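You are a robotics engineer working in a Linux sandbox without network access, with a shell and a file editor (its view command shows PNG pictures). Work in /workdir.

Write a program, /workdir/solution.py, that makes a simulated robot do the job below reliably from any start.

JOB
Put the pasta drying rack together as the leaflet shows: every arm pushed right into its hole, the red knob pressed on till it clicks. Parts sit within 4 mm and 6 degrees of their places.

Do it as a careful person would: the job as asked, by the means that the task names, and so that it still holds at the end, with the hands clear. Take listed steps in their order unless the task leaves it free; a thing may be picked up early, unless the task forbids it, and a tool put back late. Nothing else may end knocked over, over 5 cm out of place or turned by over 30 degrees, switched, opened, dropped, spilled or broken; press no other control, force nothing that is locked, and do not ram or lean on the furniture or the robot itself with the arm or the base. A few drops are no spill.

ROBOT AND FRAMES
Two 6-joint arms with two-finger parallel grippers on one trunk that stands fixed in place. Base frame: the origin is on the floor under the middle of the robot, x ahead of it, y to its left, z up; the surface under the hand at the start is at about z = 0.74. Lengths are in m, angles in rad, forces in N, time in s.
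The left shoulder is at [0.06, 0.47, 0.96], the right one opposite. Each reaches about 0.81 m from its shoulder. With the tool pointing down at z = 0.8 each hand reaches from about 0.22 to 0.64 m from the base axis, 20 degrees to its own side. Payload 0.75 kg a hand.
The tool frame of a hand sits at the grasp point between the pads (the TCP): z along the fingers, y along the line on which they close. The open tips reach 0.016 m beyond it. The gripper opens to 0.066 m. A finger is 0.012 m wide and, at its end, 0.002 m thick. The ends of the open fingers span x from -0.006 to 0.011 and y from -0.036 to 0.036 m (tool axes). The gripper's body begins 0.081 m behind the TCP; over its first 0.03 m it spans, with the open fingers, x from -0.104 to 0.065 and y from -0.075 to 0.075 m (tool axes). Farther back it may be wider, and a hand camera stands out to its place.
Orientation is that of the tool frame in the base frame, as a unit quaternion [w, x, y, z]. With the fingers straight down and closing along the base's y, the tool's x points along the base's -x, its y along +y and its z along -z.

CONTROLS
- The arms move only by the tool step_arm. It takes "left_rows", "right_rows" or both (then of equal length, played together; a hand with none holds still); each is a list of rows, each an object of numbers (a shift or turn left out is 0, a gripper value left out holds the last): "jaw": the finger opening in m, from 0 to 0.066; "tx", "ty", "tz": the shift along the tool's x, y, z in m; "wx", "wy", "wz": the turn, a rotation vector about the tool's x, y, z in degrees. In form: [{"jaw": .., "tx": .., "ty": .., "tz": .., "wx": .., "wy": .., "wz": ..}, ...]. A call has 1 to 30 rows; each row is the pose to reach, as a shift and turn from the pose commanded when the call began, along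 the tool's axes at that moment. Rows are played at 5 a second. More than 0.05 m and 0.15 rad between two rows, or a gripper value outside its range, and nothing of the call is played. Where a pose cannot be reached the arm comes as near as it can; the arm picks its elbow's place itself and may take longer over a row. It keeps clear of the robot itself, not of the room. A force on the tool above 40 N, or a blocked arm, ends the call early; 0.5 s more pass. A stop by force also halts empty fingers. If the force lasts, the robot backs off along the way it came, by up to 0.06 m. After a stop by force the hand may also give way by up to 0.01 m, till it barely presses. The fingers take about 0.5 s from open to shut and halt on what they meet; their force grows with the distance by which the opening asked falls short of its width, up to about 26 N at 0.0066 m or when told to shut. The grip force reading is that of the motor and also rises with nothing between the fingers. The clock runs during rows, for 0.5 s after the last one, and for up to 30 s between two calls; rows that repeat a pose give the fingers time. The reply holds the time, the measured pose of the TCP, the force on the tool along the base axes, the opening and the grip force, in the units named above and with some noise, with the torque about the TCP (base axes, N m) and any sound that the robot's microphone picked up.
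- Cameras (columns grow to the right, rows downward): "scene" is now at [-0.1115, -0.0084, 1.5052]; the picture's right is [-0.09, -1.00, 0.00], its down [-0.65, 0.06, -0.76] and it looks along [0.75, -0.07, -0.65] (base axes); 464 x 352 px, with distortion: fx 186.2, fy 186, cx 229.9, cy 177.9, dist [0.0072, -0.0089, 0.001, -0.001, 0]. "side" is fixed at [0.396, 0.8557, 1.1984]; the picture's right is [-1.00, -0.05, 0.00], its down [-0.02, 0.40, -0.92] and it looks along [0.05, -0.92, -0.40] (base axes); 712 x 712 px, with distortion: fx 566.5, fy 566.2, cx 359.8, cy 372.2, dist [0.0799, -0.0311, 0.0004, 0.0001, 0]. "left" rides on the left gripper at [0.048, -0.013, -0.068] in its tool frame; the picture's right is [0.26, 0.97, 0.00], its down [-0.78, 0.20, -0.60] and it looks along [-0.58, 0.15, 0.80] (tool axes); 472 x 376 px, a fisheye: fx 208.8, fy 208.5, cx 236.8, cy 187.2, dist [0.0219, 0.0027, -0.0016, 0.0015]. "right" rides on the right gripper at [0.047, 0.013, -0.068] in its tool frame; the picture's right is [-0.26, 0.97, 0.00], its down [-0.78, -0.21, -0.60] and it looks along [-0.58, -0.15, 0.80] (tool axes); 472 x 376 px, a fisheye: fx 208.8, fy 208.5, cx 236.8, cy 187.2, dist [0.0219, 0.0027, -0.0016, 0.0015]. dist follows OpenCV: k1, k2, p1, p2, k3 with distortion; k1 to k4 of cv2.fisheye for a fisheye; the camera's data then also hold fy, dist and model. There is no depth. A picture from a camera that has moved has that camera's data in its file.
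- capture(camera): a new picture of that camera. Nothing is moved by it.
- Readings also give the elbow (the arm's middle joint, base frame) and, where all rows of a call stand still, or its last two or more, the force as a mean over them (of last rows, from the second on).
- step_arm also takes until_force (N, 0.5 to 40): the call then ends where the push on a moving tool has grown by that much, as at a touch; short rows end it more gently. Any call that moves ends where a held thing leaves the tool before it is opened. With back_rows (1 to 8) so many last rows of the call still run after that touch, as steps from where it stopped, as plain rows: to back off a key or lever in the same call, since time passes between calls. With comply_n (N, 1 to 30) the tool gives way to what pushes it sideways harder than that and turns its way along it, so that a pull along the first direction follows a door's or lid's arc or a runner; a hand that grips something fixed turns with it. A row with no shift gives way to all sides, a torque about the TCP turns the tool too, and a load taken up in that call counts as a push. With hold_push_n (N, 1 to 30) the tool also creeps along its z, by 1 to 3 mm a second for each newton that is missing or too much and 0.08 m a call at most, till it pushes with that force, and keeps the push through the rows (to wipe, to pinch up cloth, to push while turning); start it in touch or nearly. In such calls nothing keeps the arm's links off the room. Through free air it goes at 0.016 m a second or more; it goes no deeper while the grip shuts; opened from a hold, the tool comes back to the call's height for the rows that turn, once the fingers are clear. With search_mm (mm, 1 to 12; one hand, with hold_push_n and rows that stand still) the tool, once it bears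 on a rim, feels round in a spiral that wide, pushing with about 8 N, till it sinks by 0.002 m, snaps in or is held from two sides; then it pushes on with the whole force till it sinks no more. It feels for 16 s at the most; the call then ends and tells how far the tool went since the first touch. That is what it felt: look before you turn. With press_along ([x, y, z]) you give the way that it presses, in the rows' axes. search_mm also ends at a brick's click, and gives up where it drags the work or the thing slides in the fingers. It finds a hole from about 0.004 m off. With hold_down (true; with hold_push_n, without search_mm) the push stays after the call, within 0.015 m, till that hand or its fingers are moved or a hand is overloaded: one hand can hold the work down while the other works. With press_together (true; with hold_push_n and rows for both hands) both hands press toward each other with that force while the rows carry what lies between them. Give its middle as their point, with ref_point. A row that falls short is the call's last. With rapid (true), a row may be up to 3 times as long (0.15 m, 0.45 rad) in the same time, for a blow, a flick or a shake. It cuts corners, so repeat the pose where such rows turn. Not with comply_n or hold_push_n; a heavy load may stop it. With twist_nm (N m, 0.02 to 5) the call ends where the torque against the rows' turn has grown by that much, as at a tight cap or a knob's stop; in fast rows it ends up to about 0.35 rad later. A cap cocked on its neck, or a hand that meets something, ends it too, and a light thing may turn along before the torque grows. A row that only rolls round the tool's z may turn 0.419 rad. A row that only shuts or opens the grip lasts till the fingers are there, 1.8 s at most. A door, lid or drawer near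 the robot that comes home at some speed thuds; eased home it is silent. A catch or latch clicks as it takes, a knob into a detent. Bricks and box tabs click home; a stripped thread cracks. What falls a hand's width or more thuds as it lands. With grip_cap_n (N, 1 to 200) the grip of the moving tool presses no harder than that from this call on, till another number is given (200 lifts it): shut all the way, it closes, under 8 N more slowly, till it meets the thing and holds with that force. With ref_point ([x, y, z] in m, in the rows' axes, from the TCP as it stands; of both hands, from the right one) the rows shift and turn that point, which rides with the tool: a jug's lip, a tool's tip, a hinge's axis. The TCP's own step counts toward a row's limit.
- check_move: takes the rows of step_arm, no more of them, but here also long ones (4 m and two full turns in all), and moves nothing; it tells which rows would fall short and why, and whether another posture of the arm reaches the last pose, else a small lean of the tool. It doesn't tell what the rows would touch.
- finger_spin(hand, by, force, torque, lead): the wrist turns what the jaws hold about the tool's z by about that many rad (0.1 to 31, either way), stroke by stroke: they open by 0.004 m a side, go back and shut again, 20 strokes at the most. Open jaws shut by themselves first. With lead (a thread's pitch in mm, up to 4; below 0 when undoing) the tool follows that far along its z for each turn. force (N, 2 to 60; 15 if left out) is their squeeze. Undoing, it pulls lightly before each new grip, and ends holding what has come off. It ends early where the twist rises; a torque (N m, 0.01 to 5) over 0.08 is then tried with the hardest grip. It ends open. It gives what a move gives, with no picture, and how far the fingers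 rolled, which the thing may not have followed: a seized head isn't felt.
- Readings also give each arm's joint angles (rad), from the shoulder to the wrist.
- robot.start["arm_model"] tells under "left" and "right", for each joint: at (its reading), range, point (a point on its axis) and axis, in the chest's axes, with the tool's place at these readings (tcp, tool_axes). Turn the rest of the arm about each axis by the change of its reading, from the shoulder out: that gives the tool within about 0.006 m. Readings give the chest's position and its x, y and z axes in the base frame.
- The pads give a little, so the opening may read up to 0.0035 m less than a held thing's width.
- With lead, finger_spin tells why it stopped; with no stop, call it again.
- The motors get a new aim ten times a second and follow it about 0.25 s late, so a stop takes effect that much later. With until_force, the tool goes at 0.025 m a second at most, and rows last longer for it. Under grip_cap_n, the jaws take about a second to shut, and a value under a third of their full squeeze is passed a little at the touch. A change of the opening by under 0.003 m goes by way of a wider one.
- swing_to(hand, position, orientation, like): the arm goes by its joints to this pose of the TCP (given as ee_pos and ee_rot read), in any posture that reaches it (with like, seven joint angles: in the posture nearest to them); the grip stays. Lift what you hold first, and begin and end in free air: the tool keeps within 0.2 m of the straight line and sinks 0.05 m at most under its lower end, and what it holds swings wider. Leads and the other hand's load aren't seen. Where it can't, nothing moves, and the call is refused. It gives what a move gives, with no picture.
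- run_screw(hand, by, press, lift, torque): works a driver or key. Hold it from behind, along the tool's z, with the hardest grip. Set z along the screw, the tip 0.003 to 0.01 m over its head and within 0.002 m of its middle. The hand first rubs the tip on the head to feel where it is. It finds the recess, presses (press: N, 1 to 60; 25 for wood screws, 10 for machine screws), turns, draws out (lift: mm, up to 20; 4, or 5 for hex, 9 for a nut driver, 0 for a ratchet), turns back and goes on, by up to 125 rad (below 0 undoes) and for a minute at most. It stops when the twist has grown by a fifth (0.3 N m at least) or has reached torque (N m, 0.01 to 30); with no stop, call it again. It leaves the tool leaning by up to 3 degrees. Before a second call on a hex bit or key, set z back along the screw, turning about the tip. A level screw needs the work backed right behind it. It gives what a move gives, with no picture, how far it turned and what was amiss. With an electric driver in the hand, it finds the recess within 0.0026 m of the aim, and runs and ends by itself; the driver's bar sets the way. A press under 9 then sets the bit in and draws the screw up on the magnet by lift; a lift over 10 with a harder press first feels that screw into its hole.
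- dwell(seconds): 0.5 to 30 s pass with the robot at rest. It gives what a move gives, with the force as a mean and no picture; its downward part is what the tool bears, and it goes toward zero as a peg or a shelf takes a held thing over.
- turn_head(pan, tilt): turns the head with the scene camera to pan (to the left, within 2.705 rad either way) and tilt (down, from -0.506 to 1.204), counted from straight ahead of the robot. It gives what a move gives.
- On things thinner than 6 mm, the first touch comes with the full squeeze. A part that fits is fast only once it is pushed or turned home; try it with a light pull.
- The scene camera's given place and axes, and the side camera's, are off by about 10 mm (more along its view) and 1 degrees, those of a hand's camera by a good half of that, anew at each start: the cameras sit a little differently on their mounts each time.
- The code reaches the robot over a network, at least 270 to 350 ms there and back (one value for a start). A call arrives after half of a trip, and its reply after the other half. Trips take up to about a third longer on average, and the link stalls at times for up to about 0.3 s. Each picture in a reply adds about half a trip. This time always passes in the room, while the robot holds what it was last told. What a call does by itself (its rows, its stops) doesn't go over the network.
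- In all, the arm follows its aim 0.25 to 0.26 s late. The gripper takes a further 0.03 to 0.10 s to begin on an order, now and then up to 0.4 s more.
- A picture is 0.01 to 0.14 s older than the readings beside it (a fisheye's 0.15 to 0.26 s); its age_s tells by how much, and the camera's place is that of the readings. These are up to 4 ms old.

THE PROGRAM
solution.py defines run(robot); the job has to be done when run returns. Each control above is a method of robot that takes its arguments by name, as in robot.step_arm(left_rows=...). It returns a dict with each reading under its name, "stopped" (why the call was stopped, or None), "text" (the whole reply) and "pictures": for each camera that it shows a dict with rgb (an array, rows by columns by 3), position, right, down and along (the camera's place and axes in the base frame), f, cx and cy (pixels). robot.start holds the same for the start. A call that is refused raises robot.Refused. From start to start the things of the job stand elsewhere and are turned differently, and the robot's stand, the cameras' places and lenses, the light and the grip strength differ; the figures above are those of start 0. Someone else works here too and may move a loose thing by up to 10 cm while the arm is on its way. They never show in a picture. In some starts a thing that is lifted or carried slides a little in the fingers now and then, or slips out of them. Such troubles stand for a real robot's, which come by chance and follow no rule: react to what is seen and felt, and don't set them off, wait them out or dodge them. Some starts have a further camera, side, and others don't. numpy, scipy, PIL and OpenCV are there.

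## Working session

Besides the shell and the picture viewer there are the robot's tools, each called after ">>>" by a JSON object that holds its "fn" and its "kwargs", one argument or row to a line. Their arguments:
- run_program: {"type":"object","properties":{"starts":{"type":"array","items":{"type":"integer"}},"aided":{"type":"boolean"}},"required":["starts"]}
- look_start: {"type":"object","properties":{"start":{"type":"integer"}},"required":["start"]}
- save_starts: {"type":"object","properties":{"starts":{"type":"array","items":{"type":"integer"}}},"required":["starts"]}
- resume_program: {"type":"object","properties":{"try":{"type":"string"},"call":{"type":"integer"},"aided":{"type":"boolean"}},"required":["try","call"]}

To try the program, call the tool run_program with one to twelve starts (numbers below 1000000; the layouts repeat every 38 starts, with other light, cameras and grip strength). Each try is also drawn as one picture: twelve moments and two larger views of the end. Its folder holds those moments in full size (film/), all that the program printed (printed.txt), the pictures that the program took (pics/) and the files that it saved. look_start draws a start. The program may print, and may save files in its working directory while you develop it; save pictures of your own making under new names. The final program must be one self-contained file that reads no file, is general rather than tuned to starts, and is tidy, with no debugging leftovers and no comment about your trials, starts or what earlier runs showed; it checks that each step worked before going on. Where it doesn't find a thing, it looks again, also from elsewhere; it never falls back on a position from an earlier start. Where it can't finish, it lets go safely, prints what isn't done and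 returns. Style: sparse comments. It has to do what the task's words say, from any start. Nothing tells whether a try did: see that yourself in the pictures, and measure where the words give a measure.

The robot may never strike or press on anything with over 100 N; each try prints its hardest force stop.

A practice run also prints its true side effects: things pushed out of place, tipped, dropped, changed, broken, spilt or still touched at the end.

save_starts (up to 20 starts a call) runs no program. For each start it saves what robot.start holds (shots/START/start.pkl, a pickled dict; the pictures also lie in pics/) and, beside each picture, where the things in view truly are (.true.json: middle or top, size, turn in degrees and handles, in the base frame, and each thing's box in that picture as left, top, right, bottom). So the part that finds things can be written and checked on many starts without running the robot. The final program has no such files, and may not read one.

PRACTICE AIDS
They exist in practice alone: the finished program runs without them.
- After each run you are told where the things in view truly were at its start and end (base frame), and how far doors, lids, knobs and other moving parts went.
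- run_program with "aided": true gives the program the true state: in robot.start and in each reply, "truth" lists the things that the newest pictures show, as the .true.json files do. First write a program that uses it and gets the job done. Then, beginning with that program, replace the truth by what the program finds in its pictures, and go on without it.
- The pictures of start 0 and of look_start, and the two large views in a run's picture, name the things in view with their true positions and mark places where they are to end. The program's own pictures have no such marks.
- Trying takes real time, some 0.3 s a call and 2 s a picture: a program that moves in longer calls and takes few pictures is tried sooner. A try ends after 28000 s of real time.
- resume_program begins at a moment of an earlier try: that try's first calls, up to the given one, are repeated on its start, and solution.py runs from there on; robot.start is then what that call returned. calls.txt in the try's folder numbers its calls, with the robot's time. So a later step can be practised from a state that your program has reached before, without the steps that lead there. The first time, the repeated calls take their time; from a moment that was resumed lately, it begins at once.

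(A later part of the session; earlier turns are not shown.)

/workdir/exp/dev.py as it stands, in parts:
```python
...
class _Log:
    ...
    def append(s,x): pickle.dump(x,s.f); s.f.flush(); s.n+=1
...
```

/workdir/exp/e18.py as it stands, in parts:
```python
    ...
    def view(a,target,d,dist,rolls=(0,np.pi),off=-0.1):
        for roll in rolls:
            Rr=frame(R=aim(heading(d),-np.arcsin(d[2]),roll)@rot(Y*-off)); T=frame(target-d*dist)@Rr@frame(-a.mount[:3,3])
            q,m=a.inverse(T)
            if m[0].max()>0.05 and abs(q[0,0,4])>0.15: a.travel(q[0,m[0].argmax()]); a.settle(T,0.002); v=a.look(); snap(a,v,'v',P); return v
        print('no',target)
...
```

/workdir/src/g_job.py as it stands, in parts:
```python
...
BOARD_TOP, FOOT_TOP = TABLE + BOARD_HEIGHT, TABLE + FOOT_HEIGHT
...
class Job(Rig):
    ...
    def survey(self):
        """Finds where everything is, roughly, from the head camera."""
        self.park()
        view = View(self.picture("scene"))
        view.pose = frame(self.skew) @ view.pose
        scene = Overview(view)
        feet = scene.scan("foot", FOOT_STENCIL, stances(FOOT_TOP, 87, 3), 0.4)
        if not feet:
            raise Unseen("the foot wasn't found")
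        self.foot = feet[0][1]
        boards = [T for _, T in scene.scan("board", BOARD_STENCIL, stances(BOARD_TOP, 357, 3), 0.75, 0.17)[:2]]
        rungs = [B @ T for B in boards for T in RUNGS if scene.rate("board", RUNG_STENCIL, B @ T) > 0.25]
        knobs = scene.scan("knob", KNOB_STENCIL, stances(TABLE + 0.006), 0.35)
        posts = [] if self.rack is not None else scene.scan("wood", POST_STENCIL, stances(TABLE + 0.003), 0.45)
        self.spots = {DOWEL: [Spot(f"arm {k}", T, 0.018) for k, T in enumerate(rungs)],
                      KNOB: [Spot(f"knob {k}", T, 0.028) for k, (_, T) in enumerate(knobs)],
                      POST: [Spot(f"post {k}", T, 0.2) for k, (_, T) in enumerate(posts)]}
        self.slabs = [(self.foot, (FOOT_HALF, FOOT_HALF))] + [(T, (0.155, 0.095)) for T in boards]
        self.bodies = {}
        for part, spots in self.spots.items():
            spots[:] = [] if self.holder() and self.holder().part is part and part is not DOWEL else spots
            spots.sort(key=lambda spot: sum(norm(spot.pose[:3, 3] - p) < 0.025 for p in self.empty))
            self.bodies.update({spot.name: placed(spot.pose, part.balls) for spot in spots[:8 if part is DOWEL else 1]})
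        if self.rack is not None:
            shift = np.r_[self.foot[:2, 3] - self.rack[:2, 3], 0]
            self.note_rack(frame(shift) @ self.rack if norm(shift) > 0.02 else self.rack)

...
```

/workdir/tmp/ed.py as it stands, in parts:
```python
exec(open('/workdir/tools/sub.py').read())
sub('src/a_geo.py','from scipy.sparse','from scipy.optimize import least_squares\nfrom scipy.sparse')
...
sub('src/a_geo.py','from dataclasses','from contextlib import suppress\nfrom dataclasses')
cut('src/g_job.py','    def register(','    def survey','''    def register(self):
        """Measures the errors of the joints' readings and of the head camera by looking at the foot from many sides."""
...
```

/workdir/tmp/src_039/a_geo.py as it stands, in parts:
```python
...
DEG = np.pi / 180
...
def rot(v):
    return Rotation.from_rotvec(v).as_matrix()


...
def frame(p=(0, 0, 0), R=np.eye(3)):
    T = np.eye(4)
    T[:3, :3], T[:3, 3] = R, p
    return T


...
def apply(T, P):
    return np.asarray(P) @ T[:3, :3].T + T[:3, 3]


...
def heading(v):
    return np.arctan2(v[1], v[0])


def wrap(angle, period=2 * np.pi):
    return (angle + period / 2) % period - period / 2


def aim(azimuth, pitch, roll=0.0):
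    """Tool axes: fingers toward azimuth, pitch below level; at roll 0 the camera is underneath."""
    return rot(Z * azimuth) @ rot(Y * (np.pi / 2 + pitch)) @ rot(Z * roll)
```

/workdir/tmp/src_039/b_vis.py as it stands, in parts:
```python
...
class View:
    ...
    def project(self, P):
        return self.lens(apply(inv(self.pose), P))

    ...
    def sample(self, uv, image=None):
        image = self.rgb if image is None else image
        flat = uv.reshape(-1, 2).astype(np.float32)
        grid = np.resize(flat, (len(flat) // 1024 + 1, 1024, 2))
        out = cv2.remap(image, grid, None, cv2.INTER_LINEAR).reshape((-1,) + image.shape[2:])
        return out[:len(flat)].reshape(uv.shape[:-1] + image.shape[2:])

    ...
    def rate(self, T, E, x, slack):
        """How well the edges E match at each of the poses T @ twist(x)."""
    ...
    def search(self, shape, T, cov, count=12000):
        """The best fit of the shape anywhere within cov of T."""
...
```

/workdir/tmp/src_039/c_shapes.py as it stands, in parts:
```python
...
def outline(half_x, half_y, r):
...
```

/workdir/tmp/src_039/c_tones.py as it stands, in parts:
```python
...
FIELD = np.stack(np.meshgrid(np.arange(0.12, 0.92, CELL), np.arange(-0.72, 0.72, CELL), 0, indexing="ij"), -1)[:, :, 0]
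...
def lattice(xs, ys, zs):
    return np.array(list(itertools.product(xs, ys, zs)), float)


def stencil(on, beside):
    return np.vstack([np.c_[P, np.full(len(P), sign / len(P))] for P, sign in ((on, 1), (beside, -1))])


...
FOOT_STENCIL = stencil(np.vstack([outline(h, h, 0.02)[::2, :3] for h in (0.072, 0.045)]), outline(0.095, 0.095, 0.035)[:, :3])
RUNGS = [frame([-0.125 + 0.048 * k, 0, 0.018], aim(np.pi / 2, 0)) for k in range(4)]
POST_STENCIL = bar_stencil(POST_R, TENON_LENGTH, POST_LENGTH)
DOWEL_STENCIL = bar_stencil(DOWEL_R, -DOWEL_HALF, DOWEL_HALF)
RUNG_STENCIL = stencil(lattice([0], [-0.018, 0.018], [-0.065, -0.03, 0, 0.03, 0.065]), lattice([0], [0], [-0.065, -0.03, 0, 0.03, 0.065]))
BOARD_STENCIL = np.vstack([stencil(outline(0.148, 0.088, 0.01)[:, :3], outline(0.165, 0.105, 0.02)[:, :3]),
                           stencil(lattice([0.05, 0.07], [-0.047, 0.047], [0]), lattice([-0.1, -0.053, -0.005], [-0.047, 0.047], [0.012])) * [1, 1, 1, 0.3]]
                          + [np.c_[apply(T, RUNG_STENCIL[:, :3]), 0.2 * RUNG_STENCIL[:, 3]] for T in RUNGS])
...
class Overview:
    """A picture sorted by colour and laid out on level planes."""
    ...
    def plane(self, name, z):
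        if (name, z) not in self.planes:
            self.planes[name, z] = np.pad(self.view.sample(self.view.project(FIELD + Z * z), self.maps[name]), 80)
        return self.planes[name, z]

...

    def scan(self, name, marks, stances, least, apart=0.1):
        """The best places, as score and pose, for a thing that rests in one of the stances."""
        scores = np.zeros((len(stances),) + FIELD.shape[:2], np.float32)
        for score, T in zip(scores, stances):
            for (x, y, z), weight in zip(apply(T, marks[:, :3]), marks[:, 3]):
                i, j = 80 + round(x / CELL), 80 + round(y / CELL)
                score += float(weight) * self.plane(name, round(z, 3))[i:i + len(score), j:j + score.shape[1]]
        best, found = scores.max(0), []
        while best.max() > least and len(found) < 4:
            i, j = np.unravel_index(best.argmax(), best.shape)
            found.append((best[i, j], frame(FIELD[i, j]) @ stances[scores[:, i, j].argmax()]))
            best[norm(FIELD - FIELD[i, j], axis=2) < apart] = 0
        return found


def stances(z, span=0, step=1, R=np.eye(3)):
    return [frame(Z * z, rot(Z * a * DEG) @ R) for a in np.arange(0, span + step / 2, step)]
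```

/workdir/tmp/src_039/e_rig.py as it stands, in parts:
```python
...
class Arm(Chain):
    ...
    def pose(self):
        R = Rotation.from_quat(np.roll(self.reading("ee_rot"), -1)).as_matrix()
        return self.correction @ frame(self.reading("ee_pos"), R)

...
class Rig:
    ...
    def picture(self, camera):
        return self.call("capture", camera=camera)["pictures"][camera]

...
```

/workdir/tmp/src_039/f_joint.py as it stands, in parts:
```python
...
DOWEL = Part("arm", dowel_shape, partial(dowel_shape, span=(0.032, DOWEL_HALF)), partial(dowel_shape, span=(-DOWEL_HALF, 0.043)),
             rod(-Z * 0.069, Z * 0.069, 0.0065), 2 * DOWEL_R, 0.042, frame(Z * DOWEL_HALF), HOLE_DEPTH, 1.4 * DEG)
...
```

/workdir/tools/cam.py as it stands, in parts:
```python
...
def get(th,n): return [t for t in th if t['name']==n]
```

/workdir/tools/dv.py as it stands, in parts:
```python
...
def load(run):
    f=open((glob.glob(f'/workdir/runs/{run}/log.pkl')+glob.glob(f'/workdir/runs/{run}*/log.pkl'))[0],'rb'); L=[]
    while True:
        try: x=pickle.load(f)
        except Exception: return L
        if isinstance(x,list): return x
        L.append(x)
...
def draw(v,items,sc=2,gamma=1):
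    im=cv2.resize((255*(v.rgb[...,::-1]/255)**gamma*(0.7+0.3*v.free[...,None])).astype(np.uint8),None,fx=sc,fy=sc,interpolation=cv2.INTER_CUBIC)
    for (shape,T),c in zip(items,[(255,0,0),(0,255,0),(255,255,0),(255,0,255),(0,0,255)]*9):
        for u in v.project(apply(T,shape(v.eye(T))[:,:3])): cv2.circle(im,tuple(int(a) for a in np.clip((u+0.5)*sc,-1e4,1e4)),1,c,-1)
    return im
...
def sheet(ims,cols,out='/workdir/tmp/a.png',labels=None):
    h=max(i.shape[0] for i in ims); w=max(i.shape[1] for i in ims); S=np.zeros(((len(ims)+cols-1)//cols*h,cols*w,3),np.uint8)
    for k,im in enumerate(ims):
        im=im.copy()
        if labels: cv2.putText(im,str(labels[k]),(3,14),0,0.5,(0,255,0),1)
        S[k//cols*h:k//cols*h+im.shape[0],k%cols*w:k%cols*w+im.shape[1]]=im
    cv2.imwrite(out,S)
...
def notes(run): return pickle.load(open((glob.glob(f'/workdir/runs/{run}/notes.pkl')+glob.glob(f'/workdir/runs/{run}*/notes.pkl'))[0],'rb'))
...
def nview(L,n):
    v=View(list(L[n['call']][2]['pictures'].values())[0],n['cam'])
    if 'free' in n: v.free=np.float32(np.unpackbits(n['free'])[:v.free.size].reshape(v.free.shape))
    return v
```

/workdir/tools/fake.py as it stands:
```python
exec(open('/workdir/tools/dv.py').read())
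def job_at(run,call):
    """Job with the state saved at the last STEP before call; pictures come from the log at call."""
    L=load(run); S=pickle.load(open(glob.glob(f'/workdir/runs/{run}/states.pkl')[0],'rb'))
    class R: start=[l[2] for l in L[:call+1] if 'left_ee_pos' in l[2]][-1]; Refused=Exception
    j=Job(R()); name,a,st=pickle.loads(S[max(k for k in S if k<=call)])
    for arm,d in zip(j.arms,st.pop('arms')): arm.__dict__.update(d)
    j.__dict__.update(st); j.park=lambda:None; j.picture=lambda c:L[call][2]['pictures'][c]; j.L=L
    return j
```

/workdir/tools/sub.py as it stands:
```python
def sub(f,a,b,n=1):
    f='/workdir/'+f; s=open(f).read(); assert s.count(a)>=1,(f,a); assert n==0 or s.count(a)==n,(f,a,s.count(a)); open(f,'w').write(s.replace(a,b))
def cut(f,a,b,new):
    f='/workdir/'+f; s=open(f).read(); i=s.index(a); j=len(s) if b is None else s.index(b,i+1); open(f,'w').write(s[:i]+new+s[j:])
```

View /workdir/tmp/a.png

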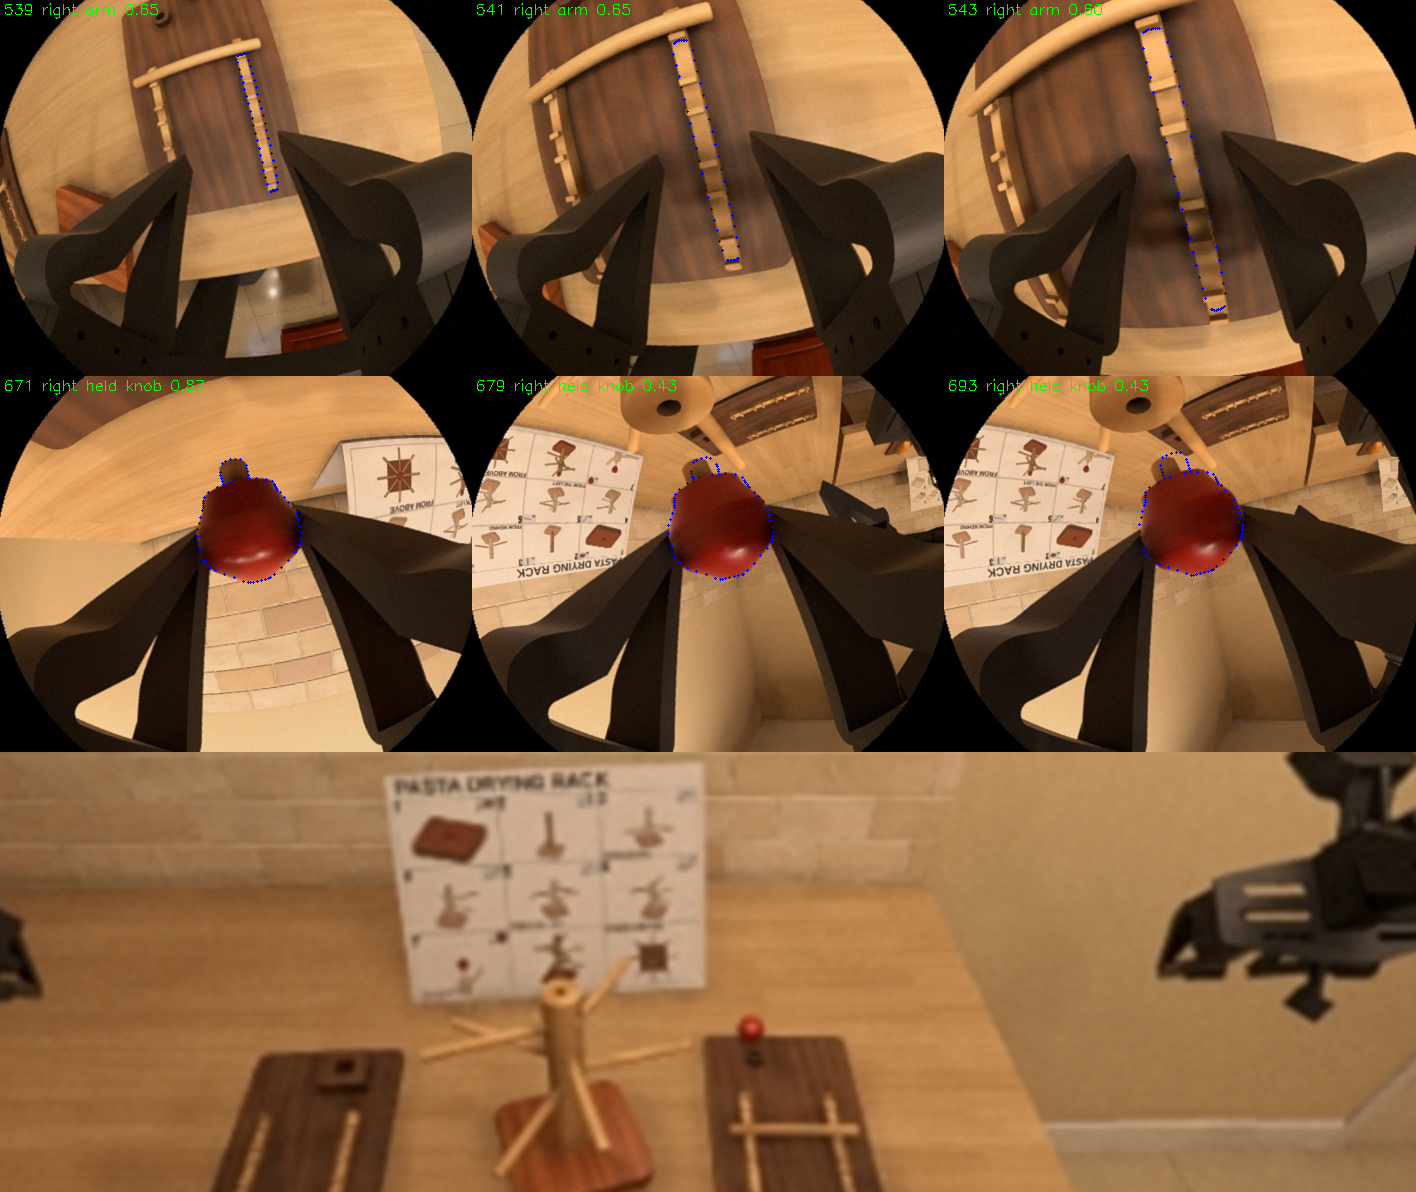

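```bash
cd /workdir; cat > tools/scenes.py <<'E'
exec(open('/workdir/tools/dv.py').read())
out=[]
for r in sorted(glob.glob('/workdir/runs/'+sys.argv[1]+'_start*')):
    L=load(r.split('/')[-1]); last=None
    for i,(n,k,o) in enumerate(L):
        if n=='capture' and k['camera']=='scene':
            key=str(sorted(tuple(np.round(t['centre'],2)) for t in o['truth']))
            if key!=last: out.append((r.split('/')[-1],i,o['pictures']['scene'],o['truth']))
            last=key
pickle.dump(out,open('/workdir/tmp/scenes_%s.pkl'%sys.argv[1],'wb')); print(len(out))
E
python tools/scenes.py 040; python tools/scenes.py 039; cat > tmp/sv.py <<'E'
exec(open('/workdir/tools/dv.py').read())
S=pickle.load(open('/workdir/tmp/scenes_040.pkl','rb'))
bad=0; rs=[]
for run,i,pic,truth in S:
    sc=Overview(View(pic)); B=sc.scan("board", BOARD_STENCIL, stances(BOARD_TOP, 357, 3), 0.5, 0.17)
    tb=[t for t in truth if t['name']=='drying board']; td=[np.array(t['centre']) for t in truth if t['name']=='drying arm' and abs(t['centre'][2]-.77)<.003]
    msg=[]
    for t in tb:
        m=[(s,T) for s,T in B if norm(T[:2,3]-t['centre'][:2])<.08]
        if not m: msg.append('missing'); continue
        s,T=m[0]; d=wrap(heading(T[:,0])-(t['yaw']+90)*DEG)/DEG
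        if abs(d)>8 or s<0.8: msg.append('s%.2f d%.0f'%(s,d))
        else:
            for R in RUNGS:
                has=any(norm((T@R)[:2,3]-p[:2])<.04 and abs(apply(inv(frame(t['centre'],rot(Z*(t['yaw']+90)*DEG))),p)[0]-R[0,3])<.02 for p in td); rs.append((has,sc.rate('board',RUNG_STENCIL,T@R),s,run,i))
    if msg: print(run,i,len(td),msg,[round(float(s),2) for s,_ in B])
print('has',sorted((round(float(r[1]),2),r[3][-2:],r[4]) for r in rs if r[0])[:8]); print('not',sorted((round(float(r[1]),2),r[3][-2:],r[4]) for r in rs if not r[0])[-8:]); print(np.percentile([r[2] for r in rs],[0,5,50]))
E
time python tmp/sv.py
```

```text
141
41
040_start40 454 4 ['s1.09 d180'] [1.24, 1.09, 0.63, 0.6]
040_start40 530 3 ['s1.08 d180'] [1.08, 1.06, 0.63, 0.62]
has [(0.1, '40', 715), (0.26, '47', 11), (0.27, '47', 53), (0.4, '43', 539), (0.42, '43', 458), (0.42, '47', 53), (0.45, '47', 11), (0.47, '47', 172)]
not [(0.05, '40', 621), (0.06, '39', 208), (0.06, '39', 777), (0.06, '49', 341), (0.07, '39', 247), (0.07, '39', 783), (0.07, '39', 795), (0.07, '49', 381)]
[0.8518 0.909  1.2613]
real	1m31.993s
user	1m30.829s
sys	0m1.170s
```

```bash
cd /workdir; cat > tmp/q.py <<'E'
exec(open('/workdir/tools/fake.py').read())
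for run,c in (('040_start41',535),('040_start46',634)):
    j=job_at(run,c); j.survey(); print(j.skew,[(T[:2,3],round(heading(T[:,0])/DEG)) for T,_ in j.slabs],[s.pose[:3,3] for s in j.spots[DOWEL]])
    v=View(j.picture('scene')); sc=Overview(v); print([(round(float(s),2),T[:2,3],round(heading(T[:,0])/DEG)) for s,T in sc.scan("board", BOARD_STENCIL, stances(BOARD_TOP, 357, 3), 0.5, 0.17)])
    print([(t['name'],t['centre'],t['yaw']) for t in j.L[c][2]['truth'] if t['centre'][2]<.78])
E
python tmp/q.py
```

```text
[ 0.0077 -0.0011  0.    ] [(array([ 0.46 , -0.004]), 63), (array([0.608, 0.32 ]), 3), (array([ 0.54, -0.32]), 87)] [array([0.627, 0.321, 0.77 ]), array([ 0.5385, -0.349 ,  0.77  ]), array([ 0.541, -0.301,  0.77 ])]
[(1.09, array([0.6 , 0.32]), 3), (0.89, array([ 0.532, -0.32 ]), 87), (0.62, array([ 0.644, -0.188]), -90), (0.58, array([0.772, 0.328]), -177)]
[('rack foot', [0.447, -0.009, 0.753], -118.0), ('drying arm', [0.613, 0.316, 0.77], -87.0), ('drying arm', [0.623, -0.266, 0.77], -93.0), ('top knob', [0.73, -0.298, 0.773], 30.0)]
[ 0.0154 -0.0132  0.    ] [(array([0.472, 0.044]), 18), (array([0.48 , 0.364]), 3), (array([ 0.512, -0.22 ]), 0)] []
[(0.96, array([ 0.496, -0.204]), 0), (0.96, array([0.464, 0.38 ]), 3), (0.62, array([ 0.668, -0.208]), 177), (0.62, array([0.264, 0.368]), 3)]
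[('rack foot', [0.468, 0.053, 0.753], 18.0), ('drying arm', [0.474, -0.209, 0.77], -91.0), ('top knob', [0.641, -0.178, 0.773], -103.0), ('drying board', [0.477, 0.369, 0.756], -87.0)]
```

```bash
cd /workdir; cat > tools/scenes.py <<'E'
exec(open('/workdir/tools/dv.py').read())
out=[]
for r in sorted(glob.glob('/workdir/runs/'+sys.argv[1]+'_start*')):
    L=load(r.split('/')[-1]); last=None; boards={}
    for i,(n,k,o) in enumerate(L):
        for t in o.get('truth') or []:
            if t['name']=='drying board': boards[t['centre'][1]>0]=t
        if n=='capture' and k['camera']=='scene':
            truth=[t for t in o['truth'] if t['name']!='drying board']
            key=str(sorted(tuple(np.round(t['centre'],2)) for t in truth))
            if key!=last: out.append((r.split('/')[-1],i,o['pictures']['scene'],truth+list(boards.values())))
            last=key
pickle.dump(out,open('/workdir/tmp/scenes_%s.pkl'%sys.argv[1],'wb')); print(len(out))
E
python tools/scenes.py 040; python tools/scenes.py 039; cat > tmp/q.py <<'E'
exec(open('/workdir/tools/dv.py').read())
S=pickle.load(open('/workdir/tmp/scenes_040.pkl','rb')); ims=[]
for run,i,pic,truth in S:
    if (run[-2:],i) in (('41',535),('46',634),('40',530),('47',11)):
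        sc=Overview(View(pic)); a=np.uint8(sc.view.sample(sc.view.project(FIELD+Z*BOARD_TOP)))[20:170,50:-50][::-1,::-1,::-1]
        b=np.uint8(255*sc.plane('board',BOARD_TOP)[80:-80,80:-80])[20:170,50:-50][::-1,::-1]
        ims+=[cv2.resize(a,None,fx=2.5,fy=2.5),cv2.resize(np.dstack([b]*3),None,fx=2.5,fy=2.5)]
sheet(ims,2)
E
python tmp/q.py
```

```text
141
40
```

View /workdir/tmp/a.png

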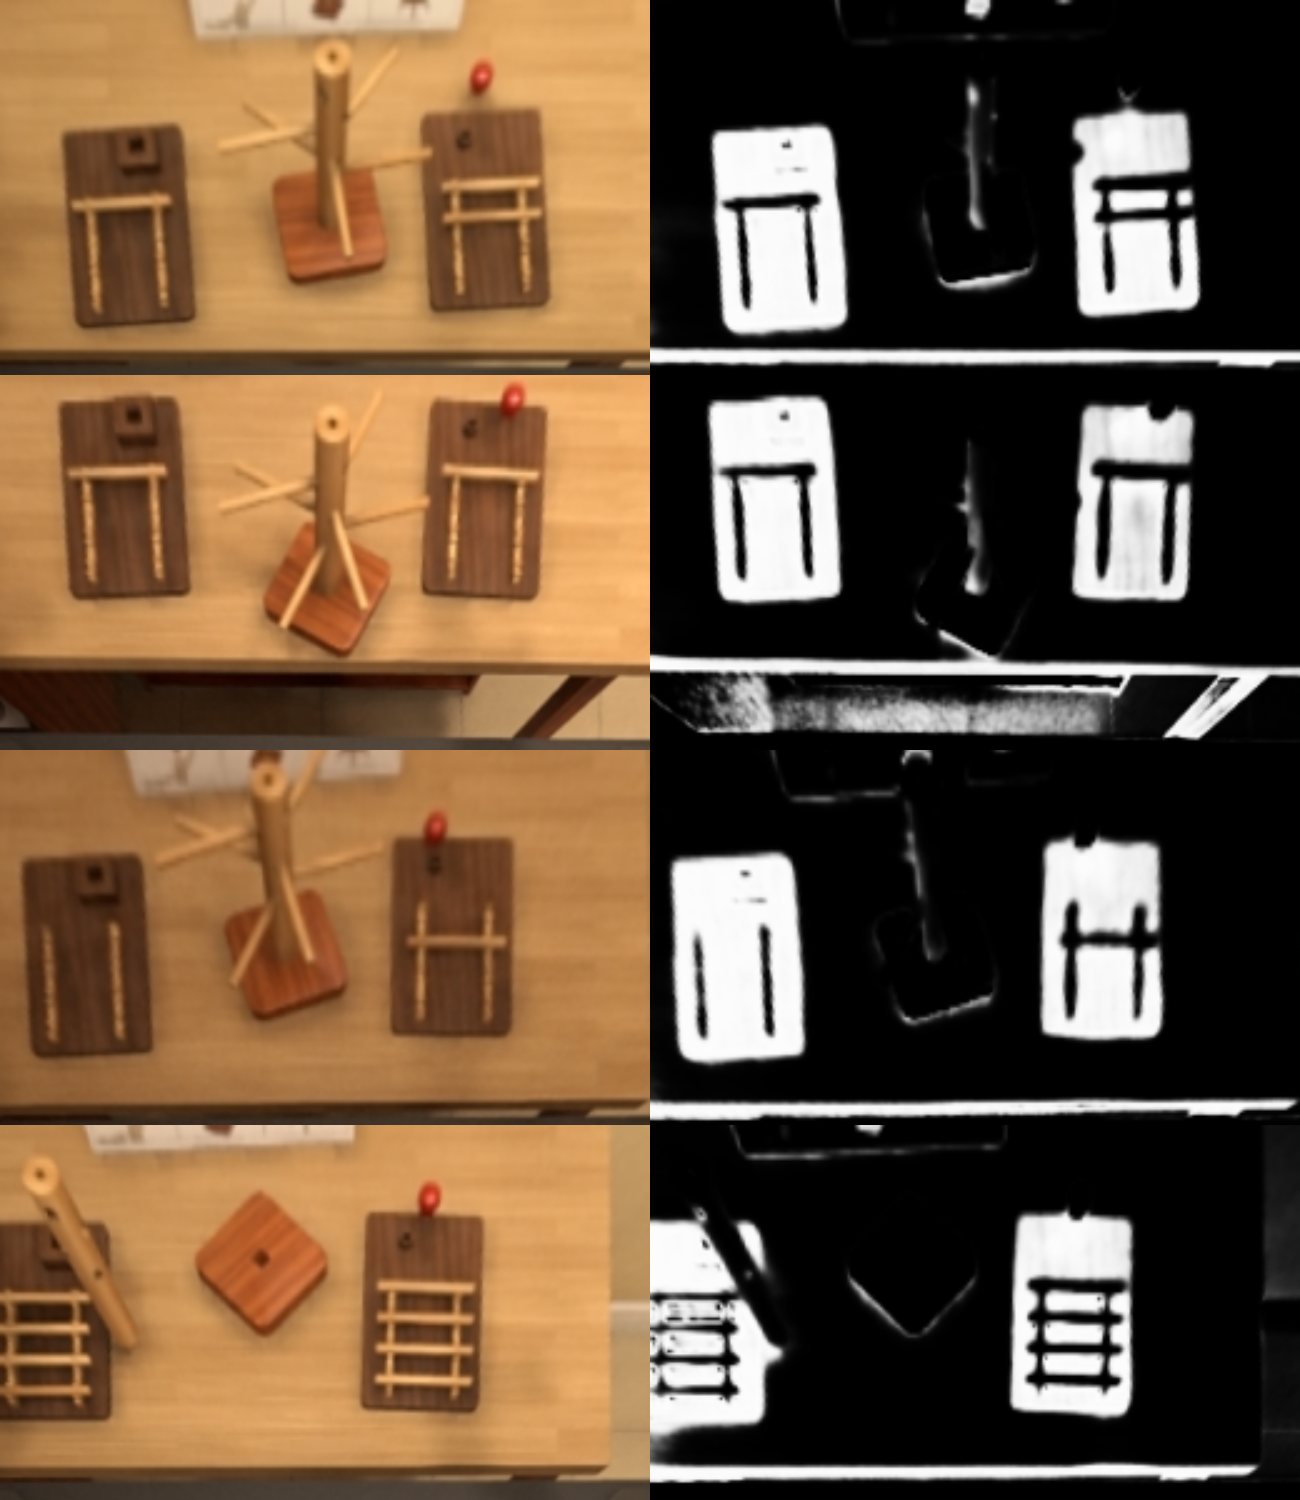

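```bash
cd /workdir; cat > tmp/e.py <<'E'
exec(open('/workdir/tools/sub.py').read())
c='src/c_tones.py'
cut(c,'RUNGS = [','POST_STENCIL','''RUNGS = [frame([x, 0, 0.018], aim(np.pi / 2, 0)) for x in np.arange(-0.14, 0.14, 0.002)]
''')
cut(c,'RUNG_STENCIL =','KNOB_STENCIL','''RUNG_STENCIL = stencil(*[lattice([0], off, [-0.03, -0.015, 0, 0.015, 0.03]) for off in ([-0.02, 0.02], [-0.002, 0.002])])
BOARD_STENCIL = np.vstack([stencil(outline(0.143, 0.084, 0.01)[:, :3], outline(0.165, 0.105, 0.02)[:, :3]),
                           stencil(*[lattice([-0.1, -0.053, -0.005], y, [0.012]) for y in ([-0.025, 0.025], [-0.047, 0.047])]) * [1, 1, 1, 0.2]])
''')
sub(c,'''    def scan(self''','''    def rungs(self, board):
        """The dowels that lie in the board's rests."""
        scores = np.array([self.rate("board", RUNG_STENCIL, board @ T) for T in RUNGS])
        return [board @ T for k, T in enumerate(RUNGS) if scores[k] > 0.25 and k - min(k, 15) + scores[k - min(k, 15):k + 16].argmax() == k]

    def scan(self''')
sub('src/g_job.py','''rungs = [B @ T for B in boards for T in RUNGS if scene.rate("board", RUNG_STENCIL, B @ T) > 0.25]''','''rungs = [T for board in boards for T in scene.rungs(board)]''')
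sub('src/g_job.py','stances(BOARD_TOP, 357, 3), 0.75, 0.17)','stances(BOARD_TOP, 357, 3), 0.7, 0.17)')
E
python tmp/e.py; cat > tmp/sv.py <<'E'
exec(open('/workdir/tools/dv.py').read())
S=pickle.load(open('/workdir/tmp/scenes_040.pkl','rb'))+pickle.load(open('/workdir/tmp/scenes_039.pkl','rb'))
rs=[];third=[];err=[]
for run,i,pic,truth in S[int(sys.argv[1])::2]:
    sc=Overview(View(pic)); B=sc.scan("board", BOARD_STENCIL, stances(BOARD_TOP, 357, 3), 0.3, 0.17)
    tb=[t for t in truth if t['name']=='drying board']; td=[np.array(t['centre']) for t in truth if t['name']=='drying arm' and abs(t['centre'][2]-.77)<.003]
    msg=[]; third.append(B[2][0] if len(B)>2 else 0)
    for t in tb:
        m=[(s,T) for s,T in B[:2] if norm(T[:2,3]-t['centre'][:2])<.08]
        if not m: msg.append('missing'); continue
        s,T=m[0]; d=wrap(heading(T[:,0])-(t['yaw']+90)*DEG,np.pi)/DEG; rs.append(s)
        if abs(d)>6: msg.append('s%.2f d%.0f'%(s,d))
    R=[T for _,b in B[:2] for T in sc.rungs(b)]
    if len(R)!=len(td): msg.append('rungs %d/%d'%(len(R),len(td)))
    elif R: err.append(max(min(norm(T[:2,3]-p[:2]) for T in R) for p in td))
    if msg: print(run,i,len(td),msg,[round(float(s),2) for s,_ in B])
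print(np.percentile(rs,[0,5,50]),np.percentile(third,[50,100]),np.percentile(err,[50,90,100]))
E
(python tmp/sv.py 0 & python tmp/sv.py 1; wait) 2>&1
```

```text
040_start38 68 8 ['rungs 9/8'] [1.1, 0.97, 0.46, 0.45]
040_start38 188 7 ['rungs 8/7'] [1.1, 0.97, 0.44, 0.37]
040_start38 335 5 ['rungs 6/5'] [1.1, 1.0, 0.46, 0.39]
040_start38 482 3 ['rungs 4/3'] [1.1, 1.01, 0.49, 0.41]
040_start38 667 1 ['rungs 2/1'] [1.12, 1.01, 0.5, 0.41]
040_start38 748 0 ['rungs 1/0'] [1.14, 1.02, 0.41, 0.38]
040_start39 609 3 ['rungs 4/3'] [1.1, 1.01, 0.47, 0.38]
040_start39 751 2 ['rungs 3/2'] [1.09, 0.93, 0.49, 0.38]
040_start39 783 1 ['rungs 2/1'] [1.1, 0.93, 0.48, 0.4]
040_start39 795 1 ['rungs 2/1'] [1.11, 0.93, 0.49, 0.4]
040_start41 56 8 ['rungs 9/8'] [0.89, 0.87, 0.42, 0.41]
040_start41 156 7 ['rungs 8/7'] [1.04, 0.89, 0.45, 0.4]
040_start44 204 8 ['rungs 7/8'] [0.99, 0.96, 0.51, 0.45]
040_start44 412 7 ['rungs 6/7'] [0.97, 0.9, 0.49, 0.44]
040_start44 582 5 ['rungs 4/5'] [1.0, 0.96, 0.52, 0.4]
040_start44 736 3 ['rungs 2/3'] [1.01, 0.99, 0.41, 0.37]
040_start44 900 1 ['rungs 0/1'] [1.03, 1.02, 0.44, 0.37]
040_start46 10 8 ['rungs 9/8'] [1.0, 0.89, 0.58, 0.45]
040_start46 98 8 ['rungs 9/8'] [1.0, 0.89, 0.57, 0.42]
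040_start46 235 6 ['rungs 7/6'] [0.99, 0.9, 0.51, 0.42]
040_start49 182 7 ['rungs 8/7'] [1.1, 0.95, 0.55, 0.38]
040_start49 341 5 ['rungs 6/5'] [1.09, 1.0, 0.5, 0.38]
[0.6291 0.8404 0.9944] [0.4649 0.5771] [0.0187 0.0359 0.044 ]
040_start38 11 8 ['rungs 9/8'] [1.05, 0.97, 0.47, 0.44]
040_start38 101 8 ['rungs 9/8'] [1.1, 0.97, 0.47, 0.44]
040_start38 262 6 ['rungs 7/6'] [1.1, 0.97, 0.47, 0.37]
040_start38 409 4 ['rungs 5/4'] [1.1, 1.0, 0.49, 0.38]
040_start38 559 2 ['rungs 3/2'] [1.1, 1.01, 0.5, 0.41]
040_start38 738 0 ['rungs 1/0'] [1.14, 1.02, 0.41, 0.38]
040_start38 768 0 ['rungs 1/0'] [1.14, 1.02, 0.41, 0.38]
040_start39 777 1 ['rungs 2/1'] [1.1, 0.93, 0.49, 0.4]
040_start39 789 1 ['rungs 2/1'] [1.1, 0.94, 0.49, 0.4]
040_start41 11 8 ['rungs 9/8'] [0.89, 0.81, 0.41, 0.4]
040_start41 104 8 ['rungs 9/8'] [1.04, 0.88, 0.45, 0.41]
040_start41 231 6 ['rungs 7/6'] [1.03, 0.9, 0.5, 0.4]
040_start44 346 7 ['rungs 6/7'] [0.97, 0.95, 0.51, 0.45]
040_start44 502 6 ['rungs 5/6'] [0.98, 0.95, 0.51, 0.44]
040_start44 656 4 ['rungs 3/4'] [1.0, 0.99, 0.42, 0.41]
040_start44 789 2 ['rungs 1/2'] [1.02, 1.01, 0.43, 0.37]
040_start46 49 8 ['rungs 9/8'] [1.01, 0.9, 0.56, 0.41]
040_start46 158 7 ['rungs 8/7'] [0.96, 0.9, 0.57, 0.42]
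040_start49 259 6 ['rungs 7/6'] [1.09, 0.98, 0.51, 0.38]
039_start3 11 8 ['rungs 7/8'] [0.94, 0.79, 0.45, 0.44]
[0.6291 0.8084 0.9904] [0.468  0.5735] [0.0166 0.0362 0.044 ]
```

```bash
cd /workdir; cat > tmp/e.py <<'E'
exec(open('/workdir/tools/sub.py').read())
c='src/c_tones.py'
sub(c,'np.arange(-0.14, 0.14, 0.002)','np.arange(-0.14, 0.036, 0.002)')
sub(c,'''stencil(*[lattice([-0.1, -0.053, -0.005], y, [0.012]) for y in ([-0.025, 0.025], [-0.047, 0.047])]) * [1, 1, 1, 0.2]])''','''stencil(*[lattice(np.arange(0.05, 0.13, 0.015) * s, [-0.047, 0.047], [0.01]) for s in (1, -1)]) * [1, 1, 1, 0.25]])''')
sub('src/g_job.py','stances(BOARD_TOP, 357, 3), 0.7, 0.17)','stances(BOARD_TOP, 357, 3), 0.6, 0.17)')
sub('tmp/sv.py',"*DEG,np.pi)/DEG","*DEG)/DEG")
sub('tmp/sv.py',"abs(t['centre'][2]-.77)<.003","abs(t['centre'][2]-.77)<.001")
E
python tmp/e.py; (python tmp/sv.py 0 & python tmp/sv.py 1; wait) 2>&1
```

```text
[0.6063 0.8592 1.0069] [0.5486 0.596 ] [0.0148 0.0343 0.044 ]
039_start3 11 8 ['rungs 7/8'] [0.97, 0.93, 0.5, 0.49]
[0.6049 0.8366 1.0053] [0.5477 0.5967] [0.0145 0.0328 0.0427]
```

```bash
cd /workdir; sed -i 's/stances(BOARD_TOP, 357, 3), 0.6, 0.17)/stances(BOARD_TOP, 357, 3), 0.5, 0.17)/' src/g_job.py; cat > tools/jumps.py <<'E'
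exec(open('/workdir/tools/dv.py').read())
for r in sorted(glob.glob('/workdir/runs/'+sys.argv[1]+'_start*')):
    L=load(r.split('/')[-1]); known={}; out=[]; D=[]
    for i,(n,k,o) in enumerate(L):
        for t in o.get('truth') or []:
            c=np.array(t['centre']); name=t['name']+(str(c[1]>0)[0] if 'board' in t['name'] else '')
            if t['name']=='drying arm':
                if c[2]<.8 and not any(norm(c-d)<.008 for d in D):
                    D.append(c)
                    if len(D)>8: out.append('%d stray %s'%(i,c))
            elif name in known and norm(c-known[name])>(.0015 if 'board' in name or 'leaf' in name else .004) and ('foot' not in name and 'post' not in name) and c[2]<.8 or 'leaf' in name and name in known and norm(c-known[name])>.002: out.append('%d %s %s'%(i,name[-6:],((c-known[name])*1000).round()[:2]))
            known[name]=c
    print(r[-4:],'; '.join(out)[:300])
E
python tools/jumps.py 040; cat > tmp/q.py <<'E'
import glob,re,numpy as np
W=[];O=[]
for r in sorted(glob.glob('/workdir/runs/040*')):
    g=[re.search(r'gauge (\d) (\S+) (\{.*\})',l) for l in open(r+'/dev.txt') if ' gauge' in l]
    for k,m in enumerate(g):
        t=eval(m[3]).get(int(m[1])); (O if k%2 else W).append((None if m[2]=='None' else float(m[2]),t))
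for X in W,O:
    e=[a-b for a,b in X if a and b]; print(len(X),'none',sum(a is None for a,b in X),np.percentile(e,[0,5,25,50,75,95,100]))
E
python tmp/q.py
```

```text
rt38 131 stray [ 0.509 -0.304  0.789]; 219 stray [0.393 0.296 0.788]; 293 stray [ 0.467 -0.324  0.79 ]; 366 stray [0.442 0.288 0.789]; 440 stray [ 0.424 -0.347  0.792]; 514 stray [0.539 0.273 0.79 ]; 592 stray [ 0.553 -0.283  0.79 ]; 700 stray [0.489 0.28  0.791]; 742 stray [0.161 0.312 0.008]; 742 stray
rt39 130 stray [0.333 0.179 0.788]; 186 stray [ 0.494 -0.37   0.787]; 313 stray [0.472 0.225 0.791]; 332 stray [ 0.424 -0.157  0.762]; 333 stray [ 0.383 -0.165  0.752]; 334 stray [ 0.257 -0.196  0.746]; 335 stray [ 0.103 -0.389  0.006]; 336 stray [ 0.099 -0.411  0.006]; 337 stray [ 0.091 -0.464  0.006]; 
rt40 156 stray [0.316 0.308 0.791]; 232 stray [ 0.343 -0.256  0.79 ]; 328 stray [0.411 0.316 0.79 ]; 406 stray [ 0.389 -0.254  0.791]; 485 boardT [-2.  0.]; 486 stray [0.363 0.312 0.791]; 562 stray [ 0.487 -0.247  0.789]; 653 stray [0.458 0.319 0.791]; 748 stray [ 0.438 -0.252  0.791]; 812 p knob [0. 0.]
rt41 115 stray [ 0.527 -0.261  0.79 ]; 186 stray [0.47  0.308 0.79 ]; 264 stray [ 0.48  -0.259  0.789]; 342 stray [0.52 0.31 0.79]; 420 stray [ 0.573 -0.263  0.788]; 492 stray [0.568 0.314 0.791]; 544 p knob [5. 2.]; 544 boardF [5. 2.]; 552 p knob [-4. -2.]; 552 boardF [-4. -2.]; 564 stray [ 0.638 -0.262
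rt42 97 stray [0.506 0.307 0.789]; 156 stray [ 0.414 -0.198  0.791]; 272 stray [0.46  0.305 0.791]; 348 stray [ 0.546 -0.254  0.79 ]; 429 stray [0.411 0.305 0.789]; 505 stray [ 0.504 -0.235  0.79 ]; 597 stray [0.556 0.309 0.79 ]; 657 stray [ 0.461 -0.216  0.79 ]; 741 p knob [0. 1.]
rt43 125 stray [ 0.477 -0.362  0.789]; 201 stray [0.325 0.224 0.791]; 257 stray [ 0.431 -0.367  0.79 ]; 339 stray [0.373 0.224 0.79 ]; 413 stray [ 0.335 -0.376  0.79 ]; 489 stray [0.42  0.227 0.788]; 550 stray [ 0.382 -0.372  0.79 ]; 635 stray [0.472 0.225 0.79 ]
rt44 114 stray [ 0.545 -0.216  0.791]; 194 stray [0.411 0.018 0.772]; 215 stray [0.441 0.061 0.772]; 234 stray [0.498 0.374 0.793]; 323 stray [0.445 0.05  0.772]; 387 stray [0.451 0.037 0.772]; 393 stray [0.456 0.025 0.772]; 396 boardF [ 0. -2.]; 399 stray [ 0.406 -0.183  0.77 ]; 399 stray [0.46  0.015 0
rt45 111 stray [0.486 0.379 0.789]; 188 stray [ 0.338 -0.204  0.789]; 281 stray [0.437 0.38  0.788]; 358 stray [ 0.388 -0.198  0.79 ]; 433 stray [0.34  0.379 0.789]; 489 stray [ 0.484 -0.19   0.789]; 583 stray [0.388 0.38  0.789]; 643 stray [ 0.438 -0.193  0.79 ]; 702 p knob [-1.  0.]
rt46 112 stray [ 0.377 -0.208  0.79 ]; 188 stray [0.351 0.365 0.789]; 268 stray [ 0.427 -0.208  0.791]; 349 stray [0.399 0.367 0.791]; 410 stray [ 0.524 -0.211  0.792]; 490 stray [0.496 0.37  0.791]; 590 stray [0.447 0.368 0.792]
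rt47 129 boardF [2. 0.]; 130 stray [ 0.51  -0.169  0.782]; 205 stray [0.49  0.429 0.788]; 265 stray [ 0.362 -0.167  0.787]; 340 stray [0.443 0.429 0.791]; 414 stray [ 0.462 -0.167  0.79 ]; 486 stray [0.395 0.43  0.79 ]; 539 stray [ 0.416 -0.166  0.791]; 612 stray [0.347 0.43  0.79 ]; 668 p knob [2. 2.]
rt48 128 stray [ 0.279 -0.285  0.791]; 208 stray [0.284 0.267 0.789]; 288 stray [ 0.326 -0.294  0.79 ]; 367 stray [0.333 0.264 0.79 ]; 446 stray [ 0.373 -0.302  0.789]; 523 stray [0.381 0.261 0.792]; 603 stray [ 0.421 -0.312  0.791]; 678 stray [0.429 0.257 0.79 ]; 735 p knob [-1.  0.]
rt49 128 stray [ 0.423 -0.25   0.79 ]; 212 stray [0.354 0.326 0.788]; 291 stray [ 0.468 -0.234  0.789]; 352 stray [ 0.379 -0.269  0.789]
83 none 4 [-5.   -2.85 -0.8   0.7   1.65  3.81  4.6 ]
83 none 5 [-6.1   -2.025 -0.55   0.25   0.9    2.425  3.6  ]
```

```bash
cd /workdir; cat > tmp/q.py <<'E'
exec(open('/workdir/tools/dv.py').read())
ims=[]
for run,cs in (('040_start39',(189,316)),('040_start44',(123,))):
  L=load(run); N=notes(run); S=pickle.load(open(f'/workdir/runs/{run}/states.pkl','rb'))
  arms=pickle.loads(S[max(S)])[2]['arms']
  for c in cs:
    n=[n for n in N if n['call']==c][0]; v=nview(L,n); side=list(L[c][2]['pictures'])[0]; tool_=v.pose@inv(arms[side=='right']['mount'])
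    im=draw(v,[],2,0.55)
    for z,col in((-0.066,(0,0,255)),(-0.06,(0,255,0)),(-0.054,(255,0,0))):
        for u in v.project(apply(tool_,lattice([0.015],np.arange(-.07,.071,.005),[z]))): cv2.circle(im,tuple(int(a) for a in (u+.5)*2),2,col,-1)
    ims.append(im[400:])
sheet(ims,1)
E
python tmp/q.py
```

```text
(no output)
```

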